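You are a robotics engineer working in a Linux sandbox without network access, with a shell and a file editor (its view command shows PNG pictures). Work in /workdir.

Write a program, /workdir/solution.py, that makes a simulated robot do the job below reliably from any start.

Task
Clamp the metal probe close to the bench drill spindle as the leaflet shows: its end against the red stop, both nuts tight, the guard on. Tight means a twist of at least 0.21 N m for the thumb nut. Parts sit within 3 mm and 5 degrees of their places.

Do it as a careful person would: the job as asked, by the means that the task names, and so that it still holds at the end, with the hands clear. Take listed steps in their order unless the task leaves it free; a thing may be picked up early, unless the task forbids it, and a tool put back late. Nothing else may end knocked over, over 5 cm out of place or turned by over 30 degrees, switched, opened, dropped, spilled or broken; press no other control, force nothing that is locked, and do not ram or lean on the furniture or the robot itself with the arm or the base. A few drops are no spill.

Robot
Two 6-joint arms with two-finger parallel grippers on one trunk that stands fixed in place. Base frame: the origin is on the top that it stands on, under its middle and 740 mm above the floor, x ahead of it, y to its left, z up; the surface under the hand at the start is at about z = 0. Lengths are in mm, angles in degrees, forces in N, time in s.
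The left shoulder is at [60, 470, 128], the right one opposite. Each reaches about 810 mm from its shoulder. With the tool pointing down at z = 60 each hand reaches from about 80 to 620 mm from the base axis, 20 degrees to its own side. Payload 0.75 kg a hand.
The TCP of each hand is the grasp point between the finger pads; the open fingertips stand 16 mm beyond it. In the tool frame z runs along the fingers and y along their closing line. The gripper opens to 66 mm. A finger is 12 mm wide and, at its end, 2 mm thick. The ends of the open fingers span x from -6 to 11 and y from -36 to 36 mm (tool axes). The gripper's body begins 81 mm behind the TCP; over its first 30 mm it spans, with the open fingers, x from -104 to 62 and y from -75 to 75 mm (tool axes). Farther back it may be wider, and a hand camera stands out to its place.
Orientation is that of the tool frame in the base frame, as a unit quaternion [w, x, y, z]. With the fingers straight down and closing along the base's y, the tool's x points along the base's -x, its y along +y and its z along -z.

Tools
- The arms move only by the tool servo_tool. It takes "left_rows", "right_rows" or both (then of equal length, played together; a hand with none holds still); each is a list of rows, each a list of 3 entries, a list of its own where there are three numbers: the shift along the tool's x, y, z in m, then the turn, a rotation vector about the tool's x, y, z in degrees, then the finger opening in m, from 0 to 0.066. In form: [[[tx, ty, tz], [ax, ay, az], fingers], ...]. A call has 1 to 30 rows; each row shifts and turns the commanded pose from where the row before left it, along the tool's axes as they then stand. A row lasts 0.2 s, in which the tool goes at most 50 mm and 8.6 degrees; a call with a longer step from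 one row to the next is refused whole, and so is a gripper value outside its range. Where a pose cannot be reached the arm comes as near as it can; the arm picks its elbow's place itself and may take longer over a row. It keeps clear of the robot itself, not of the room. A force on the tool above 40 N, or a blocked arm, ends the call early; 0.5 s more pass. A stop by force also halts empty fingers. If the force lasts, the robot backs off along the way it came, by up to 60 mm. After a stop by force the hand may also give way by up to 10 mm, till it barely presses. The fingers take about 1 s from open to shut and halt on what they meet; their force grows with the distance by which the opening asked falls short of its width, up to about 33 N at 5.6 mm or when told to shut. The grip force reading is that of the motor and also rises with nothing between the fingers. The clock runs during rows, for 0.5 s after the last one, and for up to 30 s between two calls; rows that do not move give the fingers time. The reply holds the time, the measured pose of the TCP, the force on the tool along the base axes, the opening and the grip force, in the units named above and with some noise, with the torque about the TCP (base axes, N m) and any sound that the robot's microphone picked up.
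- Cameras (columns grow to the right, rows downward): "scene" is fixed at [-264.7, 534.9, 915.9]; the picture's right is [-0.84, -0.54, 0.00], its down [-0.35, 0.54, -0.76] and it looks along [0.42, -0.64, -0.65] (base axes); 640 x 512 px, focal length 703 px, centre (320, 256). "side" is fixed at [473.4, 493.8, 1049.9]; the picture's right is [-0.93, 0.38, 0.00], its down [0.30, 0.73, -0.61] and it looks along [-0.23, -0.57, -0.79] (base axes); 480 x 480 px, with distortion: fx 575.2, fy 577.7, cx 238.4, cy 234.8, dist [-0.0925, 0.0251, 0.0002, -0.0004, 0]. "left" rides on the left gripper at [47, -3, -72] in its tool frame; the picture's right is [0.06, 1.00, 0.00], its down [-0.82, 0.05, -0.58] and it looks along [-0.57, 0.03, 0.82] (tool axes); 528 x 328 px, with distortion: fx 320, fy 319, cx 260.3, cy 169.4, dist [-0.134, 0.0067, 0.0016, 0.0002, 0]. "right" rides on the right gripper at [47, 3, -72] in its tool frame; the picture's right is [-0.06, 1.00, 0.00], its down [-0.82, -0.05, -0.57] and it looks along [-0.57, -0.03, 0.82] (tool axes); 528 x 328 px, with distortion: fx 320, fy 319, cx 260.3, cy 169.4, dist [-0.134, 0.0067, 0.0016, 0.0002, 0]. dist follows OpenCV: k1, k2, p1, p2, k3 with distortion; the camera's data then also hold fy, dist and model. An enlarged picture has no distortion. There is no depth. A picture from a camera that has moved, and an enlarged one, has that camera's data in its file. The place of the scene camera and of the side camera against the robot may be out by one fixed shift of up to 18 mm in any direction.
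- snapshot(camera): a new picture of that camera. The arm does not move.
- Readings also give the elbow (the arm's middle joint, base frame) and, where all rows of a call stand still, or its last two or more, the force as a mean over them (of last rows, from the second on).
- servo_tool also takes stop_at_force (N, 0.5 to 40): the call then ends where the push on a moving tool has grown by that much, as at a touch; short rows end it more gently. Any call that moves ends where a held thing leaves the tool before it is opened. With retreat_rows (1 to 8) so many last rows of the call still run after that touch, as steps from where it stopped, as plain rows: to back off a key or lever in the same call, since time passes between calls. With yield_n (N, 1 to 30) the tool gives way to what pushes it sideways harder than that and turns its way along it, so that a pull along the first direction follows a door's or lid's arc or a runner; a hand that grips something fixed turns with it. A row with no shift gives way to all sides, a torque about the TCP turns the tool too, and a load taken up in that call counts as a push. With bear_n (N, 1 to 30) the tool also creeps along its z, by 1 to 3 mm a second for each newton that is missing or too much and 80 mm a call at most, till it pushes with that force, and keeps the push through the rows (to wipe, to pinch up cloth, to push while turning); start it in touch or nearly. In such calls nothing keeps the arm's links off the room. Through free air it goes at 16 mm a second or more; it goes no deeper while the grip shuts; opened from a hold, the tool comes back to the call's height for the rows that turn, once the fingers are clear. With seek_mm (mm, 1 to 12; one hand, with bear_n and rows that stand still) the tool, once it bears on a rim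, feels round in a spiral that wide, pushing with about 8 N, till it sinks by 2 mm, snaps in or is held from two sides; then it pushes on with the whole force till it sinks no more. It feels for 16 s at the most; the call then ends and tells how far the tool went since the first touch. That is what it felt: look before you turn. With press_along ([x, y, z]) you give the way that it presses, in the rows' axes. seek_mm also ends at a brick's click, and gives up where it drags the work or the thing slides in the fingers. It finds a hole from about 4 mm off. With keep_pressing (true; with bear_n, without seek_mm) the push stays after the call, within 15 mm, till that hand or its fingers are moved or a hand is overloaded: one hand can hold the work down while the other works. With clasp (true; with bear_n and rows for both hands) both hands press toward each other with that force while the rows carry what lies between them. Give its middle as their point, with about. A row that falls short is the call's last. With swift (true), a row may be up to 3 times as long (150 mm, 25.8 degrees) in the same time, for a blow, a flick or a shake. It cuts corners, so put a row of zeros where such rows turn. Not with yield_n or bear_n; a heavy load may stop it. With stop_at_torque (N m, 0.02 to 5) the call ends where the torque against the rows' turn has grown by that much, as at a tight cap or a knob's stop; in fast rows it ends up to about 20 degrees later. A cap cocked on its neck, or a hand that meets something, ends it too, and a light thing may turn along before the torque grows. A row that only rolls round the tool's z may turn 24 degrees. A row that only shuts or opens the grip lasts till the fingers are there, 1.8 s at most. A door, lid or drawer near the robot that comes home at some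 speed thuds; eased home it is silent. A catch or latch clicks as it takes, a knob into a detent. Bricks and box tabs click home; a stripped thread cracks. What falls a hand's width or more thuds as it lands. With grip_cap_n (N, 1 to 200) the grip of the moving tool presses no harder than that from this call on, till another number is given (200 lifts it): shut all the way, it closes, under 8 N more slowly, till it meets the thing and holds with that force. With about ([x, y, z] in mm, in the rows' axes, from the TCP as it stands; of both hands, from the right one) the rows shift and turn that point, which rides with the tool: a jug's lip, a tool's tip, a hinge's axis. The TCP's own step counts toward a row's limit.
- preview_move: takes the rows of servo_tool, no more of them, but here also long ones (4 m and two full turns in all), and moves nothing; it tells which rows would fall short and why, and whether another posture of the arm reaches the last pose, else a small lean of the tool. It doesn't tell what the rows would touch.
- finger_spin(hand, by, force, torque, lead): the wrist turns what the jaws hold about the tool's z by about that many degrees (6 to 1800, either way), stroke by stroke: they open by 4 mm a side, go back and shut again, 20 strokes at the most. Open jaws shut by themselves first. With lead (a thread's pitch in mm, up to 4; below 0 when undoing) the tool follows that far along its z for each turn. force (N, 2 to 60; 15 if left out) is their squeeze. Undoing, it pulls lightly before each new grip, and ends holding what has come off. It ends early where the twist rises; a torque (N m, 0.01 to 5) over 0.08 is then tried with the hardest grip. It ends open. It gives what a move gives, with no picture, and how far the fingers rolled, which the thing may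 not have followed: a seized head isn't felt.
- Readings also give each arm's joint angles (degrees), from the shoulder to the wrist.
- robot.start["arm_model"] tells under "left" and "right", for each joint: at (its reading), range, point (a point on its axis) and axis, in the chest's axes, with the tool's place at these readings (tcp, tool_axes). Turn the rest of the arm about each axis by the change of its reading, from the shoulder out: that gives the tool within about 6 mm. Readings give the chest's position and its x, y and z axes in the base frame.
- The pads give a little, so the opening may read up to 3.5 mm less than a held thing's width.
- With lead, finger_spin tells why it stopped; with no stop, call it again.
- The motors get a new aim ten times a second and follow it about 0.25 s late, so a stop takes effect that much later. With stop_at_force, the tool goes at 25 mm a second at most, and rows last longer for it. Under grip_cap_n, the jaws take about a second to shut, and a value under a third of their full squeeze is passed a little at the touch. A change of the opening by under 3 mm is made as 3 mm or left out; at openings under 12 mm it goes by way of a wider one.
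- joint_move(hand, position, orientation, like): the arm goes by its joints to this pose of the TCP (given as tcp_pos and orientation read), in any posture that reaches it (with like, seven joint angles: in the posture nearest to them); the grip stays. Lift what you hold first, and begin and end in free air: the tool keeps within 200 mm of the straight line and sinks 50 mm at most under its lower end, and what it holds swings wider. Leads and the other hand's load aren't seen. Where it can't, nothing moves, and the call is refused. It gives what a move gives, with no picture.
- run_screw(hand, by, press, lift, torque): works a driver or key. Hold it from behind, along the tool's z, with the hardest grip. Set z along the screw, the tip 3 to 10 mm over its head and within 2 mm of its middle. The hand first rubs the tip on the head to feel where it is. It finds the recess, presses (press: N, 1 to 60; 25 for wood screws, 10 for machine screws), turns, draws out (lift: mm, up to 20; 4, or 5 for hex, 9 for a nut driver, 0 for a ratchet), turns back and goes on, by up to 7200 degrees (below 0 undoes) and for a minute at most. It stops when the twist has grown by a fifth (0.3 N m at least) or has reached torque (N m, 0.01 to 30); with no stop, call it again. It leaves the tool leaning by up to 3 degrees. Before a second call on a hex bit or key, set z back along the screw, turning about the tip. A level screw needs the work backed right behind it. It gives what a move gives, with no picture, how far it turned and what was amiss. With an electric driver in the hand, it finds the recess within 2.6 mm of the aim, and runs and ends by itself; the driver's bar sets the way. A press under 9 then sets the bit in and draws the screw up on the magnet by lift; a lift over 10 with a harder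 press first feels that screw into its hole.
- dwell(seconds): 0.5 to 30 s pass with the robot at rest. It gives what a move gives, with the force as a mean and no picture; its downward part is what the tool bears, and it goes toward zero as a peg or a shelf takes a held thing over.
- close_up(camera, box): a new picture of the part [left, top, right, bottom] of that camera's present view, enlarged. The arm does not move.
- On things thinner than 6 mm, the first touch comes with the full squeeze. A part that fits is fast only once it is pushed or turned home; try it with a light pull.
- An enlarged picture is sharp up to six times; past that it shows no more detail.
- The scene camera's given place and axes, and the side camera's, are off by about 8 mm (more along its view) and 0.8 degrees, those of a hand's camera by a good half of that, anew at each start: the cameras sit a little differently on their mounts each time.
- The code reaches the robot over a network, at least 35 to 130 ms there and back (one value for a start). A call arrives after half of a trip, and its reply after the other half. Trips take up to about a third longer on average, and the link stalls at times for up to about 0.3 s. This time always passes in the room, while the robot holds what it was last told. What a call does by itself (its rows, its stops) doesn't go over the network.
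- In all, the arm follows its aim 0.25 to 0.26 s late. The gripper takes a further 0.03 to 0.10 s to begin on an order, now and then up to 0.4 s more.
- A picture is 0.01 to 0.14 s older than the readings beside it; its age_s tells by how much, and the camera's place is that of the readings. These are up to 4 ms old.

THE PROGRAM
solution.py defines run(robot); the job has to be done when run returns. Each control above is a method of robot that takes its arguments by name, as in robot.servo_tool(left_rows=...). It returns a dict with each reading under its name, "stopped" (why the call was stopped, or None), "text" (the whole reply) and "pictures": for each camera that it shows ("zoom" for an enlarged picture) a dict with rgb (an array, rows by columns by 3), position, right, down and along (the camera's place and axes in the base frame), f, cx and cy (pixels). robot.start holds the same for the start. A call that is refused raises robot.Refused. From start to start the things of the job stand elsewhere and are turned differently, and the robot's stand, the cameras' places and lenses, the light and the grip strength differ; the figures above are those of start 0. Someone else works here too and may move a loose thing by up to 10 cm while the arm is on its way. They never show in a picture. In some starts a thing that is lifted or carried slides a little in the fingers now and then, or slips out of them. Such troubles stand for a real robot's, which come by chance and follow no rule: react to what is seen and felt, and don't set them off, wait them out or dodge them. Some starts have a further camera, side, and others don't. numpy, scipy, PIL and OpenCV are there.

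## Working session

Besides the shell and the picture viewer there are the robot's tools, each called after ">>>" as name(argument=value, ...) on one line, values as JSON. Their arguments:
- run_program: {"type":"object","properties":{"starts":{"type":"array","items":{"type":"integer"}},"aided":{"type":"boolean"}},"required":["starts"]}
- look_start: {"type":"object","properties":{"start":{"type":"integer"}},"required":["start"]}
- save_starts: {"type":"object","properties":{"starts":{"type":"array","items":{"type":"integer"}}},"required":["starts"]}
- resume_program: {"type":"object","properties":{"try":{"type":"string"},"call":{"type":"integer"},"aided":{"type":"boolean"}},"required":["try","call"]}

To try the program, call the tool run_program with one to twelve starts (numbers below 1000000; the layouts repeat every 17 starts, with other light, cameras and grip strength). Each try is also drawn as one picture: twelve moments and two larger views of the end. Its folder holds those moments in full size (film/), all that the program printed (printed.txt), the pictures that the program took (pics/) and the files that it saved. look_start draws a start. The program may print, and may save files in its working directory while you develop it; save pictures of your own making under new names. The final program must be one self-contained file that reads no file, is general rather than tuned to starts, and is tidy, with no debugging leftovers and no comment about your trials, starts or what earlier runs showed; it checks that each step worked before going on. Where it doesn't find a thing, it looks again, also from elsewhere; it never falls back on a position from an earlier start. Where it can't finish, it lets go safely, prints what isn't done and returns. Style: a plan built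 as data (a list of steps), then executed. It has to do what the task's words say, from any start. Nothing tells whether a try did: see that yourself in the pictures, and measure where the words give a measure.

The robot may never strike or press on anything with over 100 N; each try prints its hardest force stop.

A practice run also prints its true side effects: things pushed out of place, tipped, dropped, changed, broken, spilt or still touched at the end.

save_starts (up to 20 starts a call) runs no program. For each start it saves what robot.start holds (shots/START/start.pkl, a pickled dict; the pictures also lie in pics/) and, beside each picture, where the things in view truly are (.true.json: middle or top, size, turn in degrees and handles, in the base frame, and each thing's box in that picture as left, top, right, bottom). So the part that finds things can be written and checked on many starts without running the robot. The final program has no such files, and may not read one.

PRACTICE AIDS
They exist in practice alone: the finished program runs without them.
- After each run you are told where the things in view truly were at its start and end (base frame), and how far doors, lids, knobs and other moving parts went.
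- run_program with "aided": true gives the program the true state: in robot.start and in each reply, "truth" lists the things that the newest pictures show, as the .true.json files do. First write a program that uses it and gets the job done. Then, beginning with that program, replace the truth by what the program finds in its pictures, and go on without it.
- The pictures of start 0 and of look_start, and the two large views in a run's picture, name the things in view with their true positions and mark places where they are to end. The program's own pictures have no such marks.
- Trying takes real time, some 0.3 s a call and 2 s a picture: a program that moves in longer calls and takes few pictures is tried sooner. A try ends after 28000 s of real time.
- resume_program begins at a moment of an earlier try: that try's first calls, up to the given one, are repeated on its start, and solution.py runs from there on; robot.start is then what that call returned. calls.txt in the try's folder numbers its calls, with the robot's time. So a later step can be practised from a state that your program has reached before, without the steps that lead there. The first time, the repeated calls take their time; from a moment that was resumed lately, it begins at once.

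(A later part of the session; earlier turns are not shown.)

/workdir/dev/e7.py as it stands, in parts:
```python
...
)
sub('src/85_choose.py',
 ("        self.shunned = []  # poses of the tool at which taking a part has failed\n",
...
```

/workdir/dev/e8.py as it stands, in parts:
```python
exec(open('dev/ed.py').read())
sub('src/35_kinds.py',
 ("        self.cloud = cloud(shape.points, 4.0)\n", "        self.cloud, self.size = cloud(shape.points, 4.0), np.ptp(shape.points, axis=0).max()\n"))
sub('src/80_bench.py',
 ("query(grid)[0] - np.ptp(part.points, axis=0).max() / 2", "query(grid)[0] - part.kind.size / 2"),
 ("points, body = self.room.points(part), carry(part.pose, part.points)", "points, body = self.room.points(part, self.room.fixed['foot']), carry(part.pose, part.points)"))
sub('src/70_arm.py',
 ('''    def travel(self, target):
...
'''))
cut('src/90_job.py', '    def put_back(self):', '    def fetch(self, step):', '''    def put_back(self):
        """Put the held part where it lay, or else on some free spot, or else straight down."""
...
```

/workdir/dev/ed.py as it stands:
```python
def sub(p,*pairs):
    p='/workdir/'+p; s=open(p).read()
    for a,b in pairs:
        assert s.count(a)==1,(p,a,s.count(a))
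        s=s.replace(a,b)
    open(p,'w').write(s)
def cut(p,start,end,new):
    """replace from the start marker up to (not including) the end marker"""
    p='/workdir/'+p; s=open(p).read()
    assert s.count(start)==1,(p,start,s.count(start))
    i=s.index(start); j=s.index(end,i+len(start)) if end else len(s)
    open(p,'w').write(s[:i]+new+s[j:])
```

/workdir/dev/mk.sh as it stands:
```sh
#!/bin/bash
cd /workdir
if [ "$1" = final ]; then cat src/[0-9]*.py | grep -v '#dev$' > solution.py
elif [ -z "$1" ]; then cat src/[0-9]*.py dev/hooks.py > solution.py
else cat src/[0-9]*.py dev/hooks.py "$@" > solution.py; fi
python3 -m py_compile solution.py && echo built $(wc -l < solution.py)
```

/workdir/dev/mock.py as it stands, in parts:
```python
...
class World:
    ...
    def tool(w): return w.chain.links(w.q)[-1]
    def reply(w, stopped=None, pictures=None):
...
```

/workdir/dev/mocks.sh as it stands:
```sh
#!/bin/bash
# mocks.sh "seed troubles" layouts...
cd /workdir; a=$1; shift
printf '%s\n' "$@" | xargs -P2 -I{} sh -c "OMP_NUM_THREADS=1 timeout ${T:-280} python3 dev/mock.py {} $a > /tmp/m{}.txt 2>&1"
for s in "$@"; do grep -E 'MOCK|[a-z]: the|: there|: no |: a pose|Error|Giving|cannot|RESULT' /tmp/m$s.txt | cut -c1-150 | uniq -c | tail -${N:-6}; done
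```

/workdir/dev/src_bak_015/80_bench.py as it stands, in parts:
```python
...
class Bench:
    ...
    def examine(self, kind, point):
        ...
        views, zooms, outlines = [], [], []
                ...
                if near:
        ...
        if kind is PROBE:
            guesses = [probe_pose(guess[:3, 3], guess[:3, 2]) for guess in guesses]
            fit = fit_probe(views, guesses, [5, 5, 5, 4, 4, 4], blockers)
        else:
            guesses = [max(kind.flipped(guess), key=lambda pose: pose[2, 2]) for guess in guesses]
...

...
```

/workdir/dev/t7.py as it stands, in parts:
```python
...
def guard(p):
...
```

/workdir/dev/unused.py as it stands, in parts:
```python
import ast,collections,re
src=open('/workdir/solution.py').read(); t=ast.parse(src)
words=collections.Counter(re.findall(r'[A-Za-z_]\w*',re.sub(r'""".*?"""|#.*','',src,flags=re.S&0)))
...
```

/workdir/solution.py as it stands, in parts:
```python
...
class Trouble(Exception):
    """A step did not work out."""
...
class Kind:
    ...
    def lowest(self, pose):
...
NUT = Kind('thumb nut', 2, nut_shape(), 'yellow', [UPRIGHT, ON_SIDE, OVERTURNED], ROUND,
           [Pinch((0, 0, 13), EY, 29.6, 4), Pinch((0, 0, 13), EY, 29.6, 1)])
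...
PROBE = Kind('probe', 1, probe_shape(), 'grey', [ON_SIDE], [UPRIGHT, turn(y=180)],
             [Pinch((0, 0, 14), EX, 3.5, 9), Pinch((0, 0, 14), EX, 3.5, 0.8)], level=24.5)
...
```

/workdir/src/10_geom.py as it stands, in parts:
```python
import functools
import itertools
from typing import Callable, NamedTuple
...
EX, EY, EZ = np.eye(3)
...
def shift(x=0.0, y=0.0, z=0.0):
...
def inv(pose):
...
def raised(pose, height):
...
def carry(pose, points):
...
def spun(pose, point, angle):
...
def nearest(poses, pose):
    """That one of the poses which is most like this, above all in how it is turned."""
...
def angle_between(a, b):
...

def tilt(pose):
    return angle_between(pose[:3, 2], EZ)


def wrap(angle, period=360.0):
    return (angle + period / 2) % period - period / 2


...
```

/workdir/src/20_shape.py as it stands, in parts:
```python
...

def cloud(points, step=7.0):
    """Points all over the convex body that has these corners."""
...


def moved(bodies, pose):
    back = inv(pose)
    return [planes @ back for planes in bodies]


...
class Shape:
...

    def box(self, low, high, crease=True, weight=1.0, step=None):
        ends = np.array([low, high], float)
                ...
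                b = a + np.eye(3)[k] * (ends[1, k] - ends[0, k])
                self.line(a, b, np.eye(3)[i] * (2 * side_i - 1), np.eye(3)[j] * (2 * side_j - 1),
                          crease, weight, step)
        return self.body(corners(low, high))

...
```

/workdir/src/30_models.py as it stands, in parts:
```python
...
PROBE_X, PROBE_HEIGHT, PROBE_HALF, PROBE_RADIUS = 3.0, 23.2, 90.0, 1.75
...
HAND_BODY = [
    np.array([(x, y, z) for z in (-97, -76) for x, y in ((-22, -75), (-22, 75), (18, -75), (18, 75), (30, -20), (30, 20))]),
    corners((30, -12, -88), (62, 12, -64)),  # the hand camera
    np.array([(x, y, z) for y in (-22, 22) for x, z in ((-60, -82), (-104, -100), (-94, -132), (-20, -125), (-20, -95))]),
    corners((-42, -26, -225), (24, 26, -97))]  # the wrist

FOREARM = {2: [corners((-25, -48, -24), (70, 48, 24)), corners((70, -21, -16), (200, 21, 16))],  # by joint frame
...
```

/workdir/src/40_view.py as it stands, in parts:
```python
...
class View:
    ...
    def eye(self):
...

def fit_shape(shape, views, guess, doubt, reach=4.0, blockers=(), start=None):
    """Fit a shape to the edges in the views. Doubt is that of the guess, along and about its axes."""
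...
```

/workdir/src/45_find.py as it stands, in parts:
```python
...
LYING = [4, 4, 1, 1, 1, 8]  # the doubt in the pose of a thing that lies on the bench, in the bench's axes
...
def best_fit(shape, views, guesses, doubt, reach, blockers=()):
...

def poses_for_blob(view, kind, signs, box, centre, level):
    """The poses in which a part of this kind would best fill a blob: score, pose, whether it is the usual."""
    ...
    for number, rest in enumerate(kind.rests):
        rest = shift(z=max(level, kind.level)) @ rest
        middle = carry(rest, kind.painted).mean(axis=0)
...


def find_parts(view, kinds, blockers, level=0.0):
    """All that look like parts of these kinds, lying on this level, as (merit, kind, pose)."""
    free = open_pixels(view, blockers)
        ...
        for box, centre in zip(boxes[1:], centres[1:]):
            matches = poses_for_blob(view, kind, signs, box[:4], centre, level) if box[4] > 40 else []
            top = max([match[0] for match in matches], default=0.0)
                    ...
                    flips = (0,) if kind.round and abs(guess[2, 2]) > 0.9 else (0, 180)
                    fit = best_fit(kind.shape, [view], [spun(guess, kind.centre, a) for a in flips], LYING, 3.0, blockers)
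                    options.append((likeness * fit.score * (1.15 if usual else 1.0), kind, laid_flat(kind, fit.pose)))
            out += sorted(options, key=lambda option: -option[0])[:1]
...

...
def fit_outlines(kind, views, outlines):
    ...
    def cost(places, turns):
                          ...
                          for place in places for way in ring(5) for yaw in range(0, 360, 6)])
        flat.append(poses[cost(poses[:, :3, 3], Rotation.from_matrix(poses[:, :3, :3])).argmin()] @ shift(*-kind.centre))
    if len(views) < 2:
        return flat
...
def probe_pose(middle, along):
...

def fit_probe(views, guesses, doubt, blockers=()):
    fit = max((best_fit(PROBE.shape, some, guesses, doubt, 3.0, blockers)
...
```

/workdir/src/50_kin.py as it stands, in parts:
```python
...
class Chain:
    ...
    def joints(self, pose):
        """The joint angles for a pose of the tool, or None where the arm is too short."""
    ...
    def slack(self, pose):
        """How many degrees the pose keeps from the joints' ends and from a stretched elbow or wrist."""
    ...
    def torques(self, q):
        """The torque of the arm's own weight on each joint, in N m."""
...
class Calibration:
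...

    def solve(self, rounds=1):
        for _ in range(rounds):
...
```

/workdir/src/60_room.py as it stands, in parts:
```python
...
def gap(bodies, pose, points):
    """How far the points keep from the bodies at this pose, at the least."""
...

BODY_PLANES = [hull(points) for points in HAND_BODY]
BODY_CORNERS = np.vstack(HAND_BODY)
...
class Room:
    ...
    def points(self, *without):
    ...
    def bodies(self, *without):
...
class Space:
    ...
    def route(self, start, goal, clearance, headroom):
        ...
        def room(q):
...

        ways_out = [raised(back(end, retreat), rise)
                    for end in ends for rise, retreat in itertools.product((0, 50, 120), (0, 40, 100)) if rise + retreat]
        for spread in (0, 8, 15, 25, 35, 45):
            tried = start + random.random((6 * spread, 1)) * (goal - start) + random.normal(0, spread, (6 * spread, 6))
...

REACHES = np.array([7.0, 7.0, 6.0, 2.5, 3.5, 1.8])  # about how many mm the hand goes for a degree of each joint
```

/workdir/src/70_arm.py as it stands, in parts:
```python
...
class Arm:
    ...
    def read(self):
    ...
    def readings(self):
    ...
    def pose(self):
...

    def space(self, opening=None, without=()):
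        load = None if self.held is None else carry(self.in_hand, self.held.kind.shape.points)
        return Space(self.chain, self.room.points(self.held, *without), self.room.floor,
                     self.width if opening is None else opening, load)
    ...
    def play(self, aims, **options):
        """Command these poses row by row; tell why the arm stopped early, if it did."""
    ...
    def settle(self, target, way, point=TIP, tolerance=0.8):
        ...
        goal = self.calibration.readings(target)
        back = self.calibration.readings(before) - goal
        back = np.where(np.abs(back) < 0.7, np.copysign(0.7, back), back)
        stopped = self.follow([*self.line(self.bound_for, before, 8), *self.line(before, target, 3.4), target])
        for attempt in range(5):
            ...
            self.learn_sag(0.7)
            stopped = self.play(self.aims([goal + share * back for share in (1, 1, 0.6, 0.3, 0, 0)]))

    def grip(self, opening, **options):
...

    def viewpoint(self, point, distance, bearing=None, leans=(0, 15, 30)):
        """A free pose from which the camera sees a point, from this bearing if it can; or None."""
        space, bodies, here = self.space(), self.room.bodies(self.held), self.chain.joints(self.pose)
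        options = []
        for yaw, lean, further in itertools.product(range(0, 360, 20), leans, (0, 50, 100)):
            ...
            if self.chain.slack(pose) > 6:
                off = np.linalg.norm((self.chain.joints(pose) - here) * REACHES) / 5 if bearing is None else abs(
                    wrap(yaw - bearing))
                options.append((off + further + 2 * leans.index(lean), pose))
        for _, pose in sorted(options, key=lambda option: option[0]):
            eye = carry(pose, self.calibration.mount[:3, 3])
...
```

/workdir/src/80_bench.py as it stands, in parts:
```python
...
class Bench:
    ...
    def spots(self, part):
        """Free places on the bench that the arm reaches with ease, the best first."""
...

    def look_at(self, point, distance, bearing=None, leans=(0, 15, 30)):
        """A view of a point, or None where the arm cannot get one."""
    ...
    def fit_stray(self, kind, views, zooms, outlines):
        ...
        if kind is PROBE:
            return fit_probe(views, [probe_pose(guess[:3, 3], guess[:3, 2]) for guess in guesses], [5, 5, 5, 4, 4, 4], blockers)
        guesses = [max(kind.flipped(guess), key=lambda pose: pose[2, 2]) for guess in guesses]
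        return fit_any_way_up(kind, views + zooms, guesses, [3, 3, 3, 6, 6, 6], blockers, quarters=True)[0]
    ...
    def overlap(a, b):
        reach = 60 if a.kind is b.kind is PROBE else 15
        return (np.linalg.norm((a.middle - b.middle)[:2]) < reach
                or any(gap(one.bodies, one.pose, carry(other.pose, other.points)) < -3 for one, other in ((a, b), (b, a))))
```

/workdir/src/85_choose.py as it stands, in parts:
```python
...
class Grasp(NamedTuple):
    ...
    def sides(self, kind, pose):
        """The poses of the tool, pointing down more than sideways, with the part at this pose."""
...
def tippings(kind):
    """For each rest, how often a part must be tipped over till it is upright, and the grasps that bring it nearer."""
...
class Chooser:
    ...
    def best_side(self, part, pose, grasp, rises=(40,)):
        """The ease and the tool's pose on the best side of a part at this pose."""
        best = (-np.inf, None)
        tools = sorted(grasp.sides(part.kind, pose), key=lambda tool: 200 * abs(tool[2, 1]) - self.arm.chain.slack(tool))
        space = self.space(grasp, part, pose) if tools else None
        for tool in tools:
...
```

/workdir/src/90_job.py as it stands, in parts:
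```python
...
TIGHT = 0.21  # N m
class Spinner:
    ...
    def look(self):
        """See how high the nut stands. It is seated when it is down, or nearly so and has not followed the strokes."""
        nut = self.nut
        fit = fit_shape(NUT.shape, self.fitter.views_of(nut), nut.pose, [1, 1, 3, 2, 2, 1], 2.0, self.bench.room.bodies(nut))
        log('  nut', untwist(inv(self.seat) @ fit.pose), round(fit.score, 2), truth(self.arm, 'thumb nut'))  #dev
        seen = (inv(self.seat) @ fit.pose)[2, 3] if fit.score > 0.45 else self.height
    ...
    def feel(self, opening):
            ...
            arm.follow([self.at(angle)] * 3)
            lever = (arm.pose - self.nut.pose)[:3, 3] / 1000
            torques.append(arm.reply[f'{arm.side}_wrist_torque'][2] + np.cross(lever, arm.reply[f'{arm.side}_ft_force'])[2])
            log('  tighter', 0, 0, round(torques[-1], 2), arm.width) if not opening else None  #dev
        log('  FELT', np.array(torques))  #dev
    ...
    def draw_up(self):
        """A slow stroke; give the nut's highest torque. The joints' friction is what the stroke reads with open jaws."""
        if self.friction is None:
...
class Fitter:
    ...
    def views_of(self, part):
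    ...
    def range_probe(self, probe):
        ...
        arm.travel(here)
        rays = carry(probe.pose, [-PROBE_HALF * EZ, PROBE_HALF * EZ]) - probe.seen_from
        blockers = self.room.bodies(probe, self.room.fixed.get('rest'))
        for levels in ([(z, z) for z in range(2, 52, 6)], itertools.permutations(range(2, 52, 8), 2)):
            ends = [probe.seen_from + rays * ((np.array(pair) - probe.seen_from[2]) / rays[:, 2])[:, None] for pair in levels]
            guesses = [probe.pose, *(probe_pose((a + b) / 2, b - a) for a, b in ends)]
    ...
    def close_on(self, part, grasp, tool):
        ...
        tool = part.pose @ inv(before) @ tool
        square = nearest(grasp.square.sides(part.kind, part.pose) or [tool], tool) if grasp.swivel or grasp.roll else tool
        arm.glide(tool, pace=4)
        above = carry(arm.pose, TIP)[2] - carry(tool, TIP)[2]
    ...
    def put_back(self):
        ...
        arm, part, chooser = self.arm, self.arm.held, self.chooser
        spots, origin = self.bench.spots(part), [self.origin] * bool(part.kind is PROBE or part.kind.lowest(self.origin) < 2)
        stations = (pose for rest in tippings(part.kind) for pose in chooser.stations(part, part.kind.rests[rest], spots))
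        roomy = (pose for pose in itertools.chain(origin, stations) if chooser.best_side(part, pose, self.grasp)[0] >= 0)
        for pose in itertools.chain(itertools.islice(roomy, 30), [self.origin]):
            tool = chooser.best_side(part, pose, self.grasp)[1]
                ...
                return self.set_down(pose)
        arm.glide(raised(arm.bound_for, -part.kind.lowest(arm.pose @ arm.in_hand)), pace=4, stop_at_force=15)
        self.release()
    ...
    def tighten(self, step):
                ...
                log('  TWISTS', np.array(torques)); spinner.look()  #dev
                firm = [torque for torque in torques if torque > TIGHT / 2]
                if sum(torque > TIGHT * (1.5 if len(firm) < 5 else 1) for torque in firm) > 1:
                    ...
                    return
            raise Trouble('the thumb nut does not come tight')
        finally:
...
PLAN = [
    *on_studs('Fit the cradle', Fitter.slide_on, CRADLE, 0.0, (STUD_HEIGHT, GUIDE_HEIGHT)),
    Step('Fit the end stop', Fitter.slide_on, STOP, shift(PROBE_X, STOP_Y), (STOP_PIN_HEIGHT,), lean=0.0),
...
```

```bash
cd /workdir; cat > dev/e9.py <<'EOF'
exec(open('dev/ed.py').read())
sub('src/10_geom.py',
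 ("import functools\n", '''"""Clamp the probe by the drill's spindle: cradles, end stop, probe, straps, collars, thumb nuts and guard.

The right arm does the job by its own camera. It first calibrates itself on its fingertips and on the drill's plate,
looks the bench over for the parts, and then carries out PLAN (at the end of this file), step by step. Each part is
measured before it is taken, in the fingers, and in its place; a step that goes wrong is tried again.
"""
import functools
'''),
 ('''def tilt(pose):
    return angle_between(pose[:3, 2], EZ)


def wrap(angle, period=360.0):
    return (angle + period / 2) % period - period / 2
''', '''def tilt(pose):  #dev
    return angle_between(pose[:3, 2], EZ)  #dev
def wrap(angle):
    return (angle + 180.0) % 360.0 - 180.0
'''))
sub('src/20_shape.py',
 ("def cloud(points, step=7.0):", "def cloud(points, step):"),
 ("    back = inv(pose)\n    return [planes @ back for planes in bodies]", "    inverse = inv(pose)\n    return [planes @ inverse for planes in bodies]"),
 ("def box(self, low, high, crease=True, weight=1.0, step=None):", "def box(self, low, high, crease=True):"),
 ("np.eye(3)[j] * (2 * side_j - 1),\n                          crease, weight, step)", "np.eye(3)[j] * (2 * side_j - 1), crease)"))
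sub('src/30_models.py',
 ('''    np.array([(x, y, z) for z in (-97, -76) for x, y in ((-22, -75), (-22, 75), (18, -75), (18, 75), (30, -20), (30, 20))]),
''', '''    np.array([(x, side * y, z) for z in (-97, -76) for x, y in ((-22, 75), (18, 75), (30, 20)) for side in (-1, 1)]),
'''),
 ('''    np.array([(x, y, z) for y in (-22, 22) for x, z in ((-60, -82), (-104, -100), (-94, -132), (-20, -125), (-20, -95))]),
''', '''    np.array([(x, y, z) for y in (-22, 22)
              for x, z in ((-60, -82), (-104, -100), (-94, -132), (-20, -125), (-20, -95))]),
'''))
sub('src/40_view.py', ("doubt, reach=4.0, blockers=(), start=None)", "doubt, reach, blockers=(), start=None)"))
sub('src/45_find.py',
 ("def poses_for_blob(view, kind, signs, box, centre, level):", "def poses_for_blob(view, kind, signs, box, centre):"),
 ("rest = shift(z=max(level, kind.level)) @ rest", "rest = raised(rest, kind.level)"),
 ('''def find_parts(view, kinds, blockers, level=0.0):
    """All that look like parts of these kinds, lying on this level, as (merit, kind, pose)."""''',
  '''def find_parts(view, kinds, blockers):
    """All that look like parts of these kinds, lying on the bench, as (merit, kind, pose)."""'''),
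 ("box[:4], centre, level) if", "box[:4], centre) if"),
 ('''                    fit = best_fit(kind.shape, [view], [spun(guess, kind.centre, a) for a in flips], LYING, 3.0, blockers)
''', '''                    guesses = [spun(guess, kind.centre, angle) for angle in flips]
                    fit = best_fit(kind.shape, [view], guesses, LYING, 3.0, blockers)
'''),
 ('''        flat.append(poses[cost(poses[:, :3, 3], Rotation.from_matrix(poses[:, :3, :3])).argmin()] @ shift(*-kind.centre))
''', '''        costs = cost(poses[:, :3, 3], Rotation.from_matrix(poses[:, :3, :3]))
        flat.append(poses[costs.argmin()] @ shift(*-kind.centre))
'''),
 ("def fit_probe(views, guesses, doubt, blockers=()):", "def fit_probe(views, guesses, doubt, blockers):"))
sub('src/50_kin.py', ("def solve(self, rounds=1):", "def solve(self, rounds):"))
sub('src/60_room.py',
 ('''        ways_out = [raised(back(end, retreat), rise)
                    for end in ends for rise, retreat in itertools.product((0, 50, 120), (0, 40, 100)) if rise + retreat]
''', '''        ways_out = [raised(back(end, retreat), rise) for end in ends
                    for rise, retreat in itertools.product((0, 50, 120), (0, 40, 100)) if rise + retreat]
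'''),
 ('''

REACHES = np.array([7.0, 7.0, 6.0, 2.5, 3.5, 1.8])  # about how many mm the hand goes for a degree of each joint

''', '''

'''),
 ("BODY_PLANES = [hull", "REACHES = np.array([7.0, 7.0, 6.0, 2.5, 3.5, 1.8])  # about how many mm the hand goes for a degree of each joint\nBODY_PLANES = [hull"))
sub('src/70_arm.py',
 ("def viewpoint(self, point, distance, bearing=None, leans=(0, 15, 30)):", "def viewpoint(self, point, distance, bearing, leans):"),
 ("space, bodies, here = self.space(), self.room.bodies(self.held), self.chain.joints(self.pose)\n        options = []", "space, bodies, options = self.space(), self.room.bodies(self.held), []"),
 ('''                off = np.linalg.norm((self.chain.joints(pose) - here) * REACHES) / 5 if bearing is None else abs(
                    wrap(yaw - bearing))
                options.append((off + further + 2 * leans.index(lean), pose))
''', '''                options.append((abs(wrap(yaw - bearing)) + further + 2 * leans.index(lean), pose))
'''),
 ('''        back = self.calibration.readings(before) - goal
        back = np.where(np.abs(back) < 0.7, np.copysign(0.7, back), back)
''', '''        run_up = self.calibration.readings(before) - goal
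        run_up = np.where(np.abs(run_up) < 0.7, np.copysign(0.7, run_up), run_up)
'''),
 ("goal + share * back for", "goal + share * run_up for"))
sub('src/80_bench.py',
 ("def look_at(self, point, distance, bearing=None, leans=(0, 15, 30)):", "def look_at(self, point, distance, bearing, leans):"),
 ('''            return fit_probe(views, [probe_pose(guess[:3, 3], guess[:3, 2]) for guess in guesses], [5, 5, 5, 4, 4, 4], blockers)
''', '''            guesses = [probe_pose(guess[:3, 3], guess[:3, 2]) for guess in guesses]
            return fit_probe(views, guesses, [5, 5, 5, 4, 4, 4], blockers)
'''),
 ('''        return (np.linalg.norm((a.middle - b.middle)[:2]) < reach
                or any(gap(one.bodies, one.pose, carry(other.pose, other.points)) < -3 for one, other in ((a, b), (b, a))))
''', '''        gaps = (gap(one.bodies, one.pose, carry(other.pose, other.points)) for one, other in ((a, b), (b, a)))
        return np.linalg.norm((a.middle - b.middle)[:2]) < reach or min(gaps) < -3
'''))
sub('src/85_choose.py',
 ('''        best = (-np.inf, None)
        tools = sorted(grasp.sides(part.kind, pose), key=lambda tool: 200 * abs(tool[2, 1]) - self.arm.chain.slack(tool))
''', '''        best, tools = (-np.inf, None), grasp.sides(part.kind, pose)
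        tools.sort(key=lambda tool: 200 * abs(tool[2, 1]) - self.arm.chain.slack(tool))
'''))
sub('src/90_job.py',
 ('''        nut = self.nut
        fit = fit_shape(NUT.shape, self.fitter.views_of(nut), nut.pose, [1, 1, 3, 2, 2, 1], 2.0, self.bench.room.bodies(nut))
''', '''        nut, views = self.nut, self.fitter.views_of(self.nut)
        fit = fit_shape(NUT.shape, views, nut.pose, [1, 1, 3, 2, 2, 1], 2.0, self.bench.room.bodies(nut))
'''),
 ('''            lever = (arm.pose - self.nut.pose)[:3, 3] / 1000
            torques.append(arm.reply[f'{arm.side}_wrist_torque'][2] + np.cross(lever, arm.reply[f'{arm.side}_ft_force'])[2])
''', '''            torques.append(arm.torque_about(self.nut.pose[:3, 3])[2])
'''),
 ('''"""A slow stroke; give the nut's highest torque. The joints' friction is what the stroke reads with open jaws."""''',
  '''"""A slow stroke; give the nut's highest torque. The joints' friction is what it reads with open jaws."""'''),
 ('''        rays = carry(probe.pose, [-PROBE_HALF * EZ, PROBE_HALF * EZ]) - probe.seen_from
''', '''        rays = carry(probe.pose, [-PROBE_HALF * EZ, PROBE_HALF * EZ]) - probe.seen_from
        rays /= rays[:, 2:]
'''),
 ("probe.seen_from + rays * ((np.array(pair) - probe.seen_from[2]) / rays[:, 2])[:, None] for pair in levels]", "probe.seen_from + rays * (np.array(pair) - probe.seen_from[2])[:, None] for pair in levels]"),
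 ('''        square = nearest(grasp.square.sides(part.kind, part.pose) or [tool], tool) if grasp.swivel or grasp.roll else tool
''', '''        squares = grasp.square.sides(part.kind, part.pose) if grasp.swivel or grasp.roll else []
        square = nearest(squares or [tool], tool)
'''),
 ('''        spots, origin = self.bench.spots(part), [self.origin] * bool(part.kind is PROBE or part.kind.lowest(self.origin) < 2)
        stations = (pose for rest in tippings(part.kind) for pose in chooser.stations(part, part.kind.rests[rest], spots))
        roomy = (pose for pose in itertools.chain(origin, stations) if chooser.best_side(part, pose, self.grasp)[0] >= 0)
''', '''        kind, spots = part.kind, self.bench.spots(part)
        poses = itertools.chain([self.origin] if kind is PROBE or kind.lowest(self.origin) < 2 else [],
                                *(chooser.stations(part, kind.rests[number], spots) for number in tippings(kind)))
        roomy = (pose for pose in poses if chooser.best_side(part, pose, self.grasp)[0] >= 0)
'''),
 ("-part.kind.lowest(arm.pose @ arm.in_hand)), pace=4, stop_at_force=15)", "-kind.lowest(arm.pose @ arm.in_hand)), pace=4, stop_at_force=15)"))
sub('src/70_arm.py',
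 ("    def space(self, opening=None, without=()):", '''    def torque_about(self, point):
        lever = (self.pose[:3, 3] - point) / 1000
        return self.reply[f'{self.side}_wrist_torque'] + np.cross(lever, self.reply[f'{self.side}_ft_force'])

    def space(self, opening=None):'''),
 ("self.room.points(self.held, *without), self.room.floor", "self.room.points(self.held), self.room.floor"))
EOF
grep -n "\.space(" src/*.py | grep -v chooser; grep -n "def grip" -A3 src/70_arm.py; grep -n "grip(.*=" src/*.py; python3 dev/e9.py; dev/mk.sh final; python3 dev/unused.py; awk 'length>120' solution.py; grep -n -B1 -A1 "^# ------" solution.py | grep -c . ; python3 - <<'EOF'
L=open('/workdir/solution.py').read().split('\n')
for i,l in enumerate(L):
    if l.startswith(('def ','class ','@','# -----')) and i>2 and not L[i-1].startswith('@') and not (L[i-1]=='' and L[i-2]=='' and L[i-3]!=''): print(i+1,repr(L[i-3][:30]),repr(L[i-2][:30]),repr(L[i-1][:30]),l[:50])
    if l.rstrip()!=l: print('trail',i+1)
EOF
```

```text
src/70_arm.py:129:        space = self.space(max(self.width, self.opening))
src/70_arm.py:208:        space, bodies, here = self.space(), self.room.bodies(self.held), self.chain.joints(self.pose)
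src/85_choose.py:90:        space = self.space(grasp, part, pose) if tools else None
src/90_job.py:162:            arm.travel(next((pose for pose in poses if arm.space().ease([pose]) > 0), here))
175:    def grip(self, opening, **options):
176-        self.opening = float(np.clip(opening, 0, FULL_OPENING))
177-        self.play([self.aim], **options)
178-
built 2427
never loaded: ['_']
undefined: set()
51
459 '             [Pinch((0, 0, 14)' 'KINDS = [CRADLE, STRAP, COLLAR' '' # ------------------------------------------------
1011 '            prior = np.diag(se' '            self.values -= np.' '                              ' # ------------------------------------------------
1160 '' '' '' # ------------------------------------------------
1834 '                        return' '        return None' '' # ------------------------------------------------
```

```bash
cd /workdir; cat > dev/e10.py <<'EOF'
exec(open('dev/ed.py').read())
import glob
sub('src/70_arm.py', ("    def grip(self, opening, **options):", "    def grip(self, opening):"), ("self.play([self.aim], **options)", "self.play([self.aim])"))
cut('src/90_job.py', "                firm = [torque for", "            raise Trouble('the thumb nut does not come tight')", '''                firm = sorted(torque for torque in torques if torque > TIGHT / 2)
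                if len(firm) > 1 and firm[-2] > TIGHT * (1.5 if len(firm) < 5 else 1):
                    print(f'{step.title}: tight at {firm[-2]:.2f} N m')
                    return
                if len(firm) == 8:
                    self.doubts.append(f'{step.title}: the jaws slip at {firm[-2]:.2f} N m')
                    return
''')
files=sorted(glob.glob('/workdir/src/[0-9]*.py'))
for f,nxt in zip(files,files[1:]+[None]):
    s=open(f).read().strip('\n')+'\n'
    if nxt: s+='\n\n'
    open(f,'w').write(s)
EOF
python3 dev/e10.py; dev/mk.sh final; python3 - <<'EOF'
L=open('/workdir/solution.py').read().split('\n')
for i,l in enumerate(L):
    if l.startswith(('def ','class ','@','# -----')) and i>2 and not L[i-1].startswith('@') and not (L[i-1]=='' and L[i-2]=='' and L[i-3]!=''): print(i+1,repr(L[i-3][:30]),repr(L[i-2][:30]),repr(L[i-1][:30]),l[:50])
EOF
grep -n "#" solution.py | grep -v -- '-----' | cut -c1-170; dev/mk.sh; N=12 T=550 dev/mocks.sh "6 smt" 11 4
```

```text
built 2430
24:# Lengths are in mm, angles in degrees, poses are 4 x 4 matrices.
262:# The plate's frame lies in the middle of its top, with y toward the drill and x toward the column.
263:# A part's frame lies on its underside, in the axis of the hole that finds its pin first.
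268:THREAD_HEIGHT, PITCH = 52.0, 1.25  # above its thread a stud is plain
276:TALLEST = 270.0  # nothing on the bench reaches higher
278:# Upright cylinders as (x, y, radius, foot, top).
329:    shape.bodies = [np.vstack([shape.bodies[0], [*-way, 4.5]]) for way in ring(8)]  # one can see through its bore
345:    shape.bodies.clear()  # the pane is clear
357:TIP = np.array([3.3, 0.0, 17.2])  # the middle of the fingertips, in the tool's frame
363:    corners((30, -12, -88), (62, 12, -64)),  # the hand camera
366:    corners((-42, -26, -225), (24, 26, -97))]  # the wrist
368:FOREARM = {2: [corners((-25, -48, -24), (70, 48, 24)), corners((70, -21, -16), (200, 21, 16))],  # by joint frame
419:        self.centre = (self.painted.min(axis=0) + self.painted.max(axis=0)) / 2  # of its coloured body
635:BENCH = np.array([(-20.0, -620.0), (560.0, 215.0)])  # the corners of the part of the bench that is searched
636:LYING = [4, 4, 1, 1, 1, 8]  # the doubt in the pose of a thing that lies on the bench, in the bench's axes
881:DOWN = turn(y=180)  # fingers down, closing along y, the camera looking along x
889:    # The links that the joints carry: the joint, the mass in kg, and where it lies in the joint's frame.
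1023:REACHES = np.array([7.0, 7.0, 6.0, 2.5, 3.5, 1.8])  # about how many mm the hand goes for a degree of each joint
1076:    ARM_DOUBT = 3.0  # the forearm's place is known less well than the hand's
1172:    FRICTION = np.array([0.14, 0.36, 0.38, 0.17, 0.16, 0.13])  # by how much each moving joint trails its aim
1173:    GAZE = unit((-0.43, 0.0, 0.9))  # the way from the camera to the middle of its free view
1391:# Kept out of: the far end of the bench is another job's.
1398:    CLUTTER = 130.0  # the height to keep above while the parts are not yet known
1399:    SURE = 3.0  # the merit of a part that was seen from close by
1407:        self.lost = set()  # the kinds of which a part has gone astray, and may lie anyhow
1408:        self.dismissed = []  # a kind and a place for each time that a closer look showed no such part there
1669:STANDOFF = 55.0  # from where the hand looks at a part before it takes it
1670:HOVER = 25.0  # how high over its pin a part arrives
1740:        self.shunned = []  # poses of the tool at which taking a part has failed
1741:        self.least = 0.0  # the least ease with which a part is taken up
1839:TIGHT = 0.21  # N m
1941:    PATIENCE = 900.0  # s after which a step is not tried again
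1942:    AT_STOP = 1.8  # the gap between the probe's end and the stop that the camera cannot tell from none
2138:        arm.in_hand = shift(y=-carry(in_hand, grasp.pinch.point)[1]) @ in_hand  # midway between the fingers
2359:            except Exception as trouble:  # whatever spoils one try, the next starts from new pictures
2383:    goal: np.ndarray  # the part's pose on the plate
2384:    entries: tuple  # the heights over its place at which the part meets its pins
2385:    lean: float = 35.0  # the lean of the hand that shows the part best
built 2546
      1 MOCK: drop end stop [243.42 -21.86  61.13]
      1 MOCK: lands [243. -22.  11.] [ 0.  1. -0.]
      1 Fit the end stop: the end stop slipped out of the fingers
      1 MOCK: move strap [ 200.13 -362.98    5.04] [ 198.57 -394.09    5.04]
      1 MOCK: drop probe [ 332.97 -218.14   56.54]
      1 MOCK: lands [ 383. -263.   18.] [-0.  1.  0.]
      1 Lay the probe in: the probe slipped out of the fingers
      1 Fit the strap by the drill: the strap is not where it was
      1 RESULT ['11', '6', 'smt'] ++++++++--++++ clock 1096 calls 863 pics 258 cpu 212 worst gap 2.4
      1 MOCK: drop strap [ 311.37 -280.15   82.08]
      1 MOCK: lands [ 269. -101.   22.] [ 0.  0. -1.]
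      1 Fit the strap by the end stop: the strap slipped out of the fingers
      1 MOCK: drop collar [ 302.04 -214.11  104.72]
      1 MOCK: lands [ 313. -157.   20.] [ 0. -0.  1.]
      1 Fit the collar by the drill: the collar slipped out of the fingers
      1 MOCK: drop thumb nut [ 311.02 -191.63  101.27]
      1 MOCK: lands [ 305. -158.   30.] [0. 1. 0.]
      1 Put on the thumb nut by the drill: the thumb nut slipped out of the fingers
      9 Put on the thumb nut by the drill: there is no way to hold the thumb nut
      1 Giving up: there is no way to hold the thumb nut
      1 RESULT ['4', '6', 'smt'] ++++++++--+--- clock 803 calls 653 pics 288 cpu 238 worst gap 2.6
```

```bash
cd /workdir; cp -r src dev/src_bak_024; dev/mk.sh final; grep -c '#dev' solution.py
```

```text
built 2430
0
```

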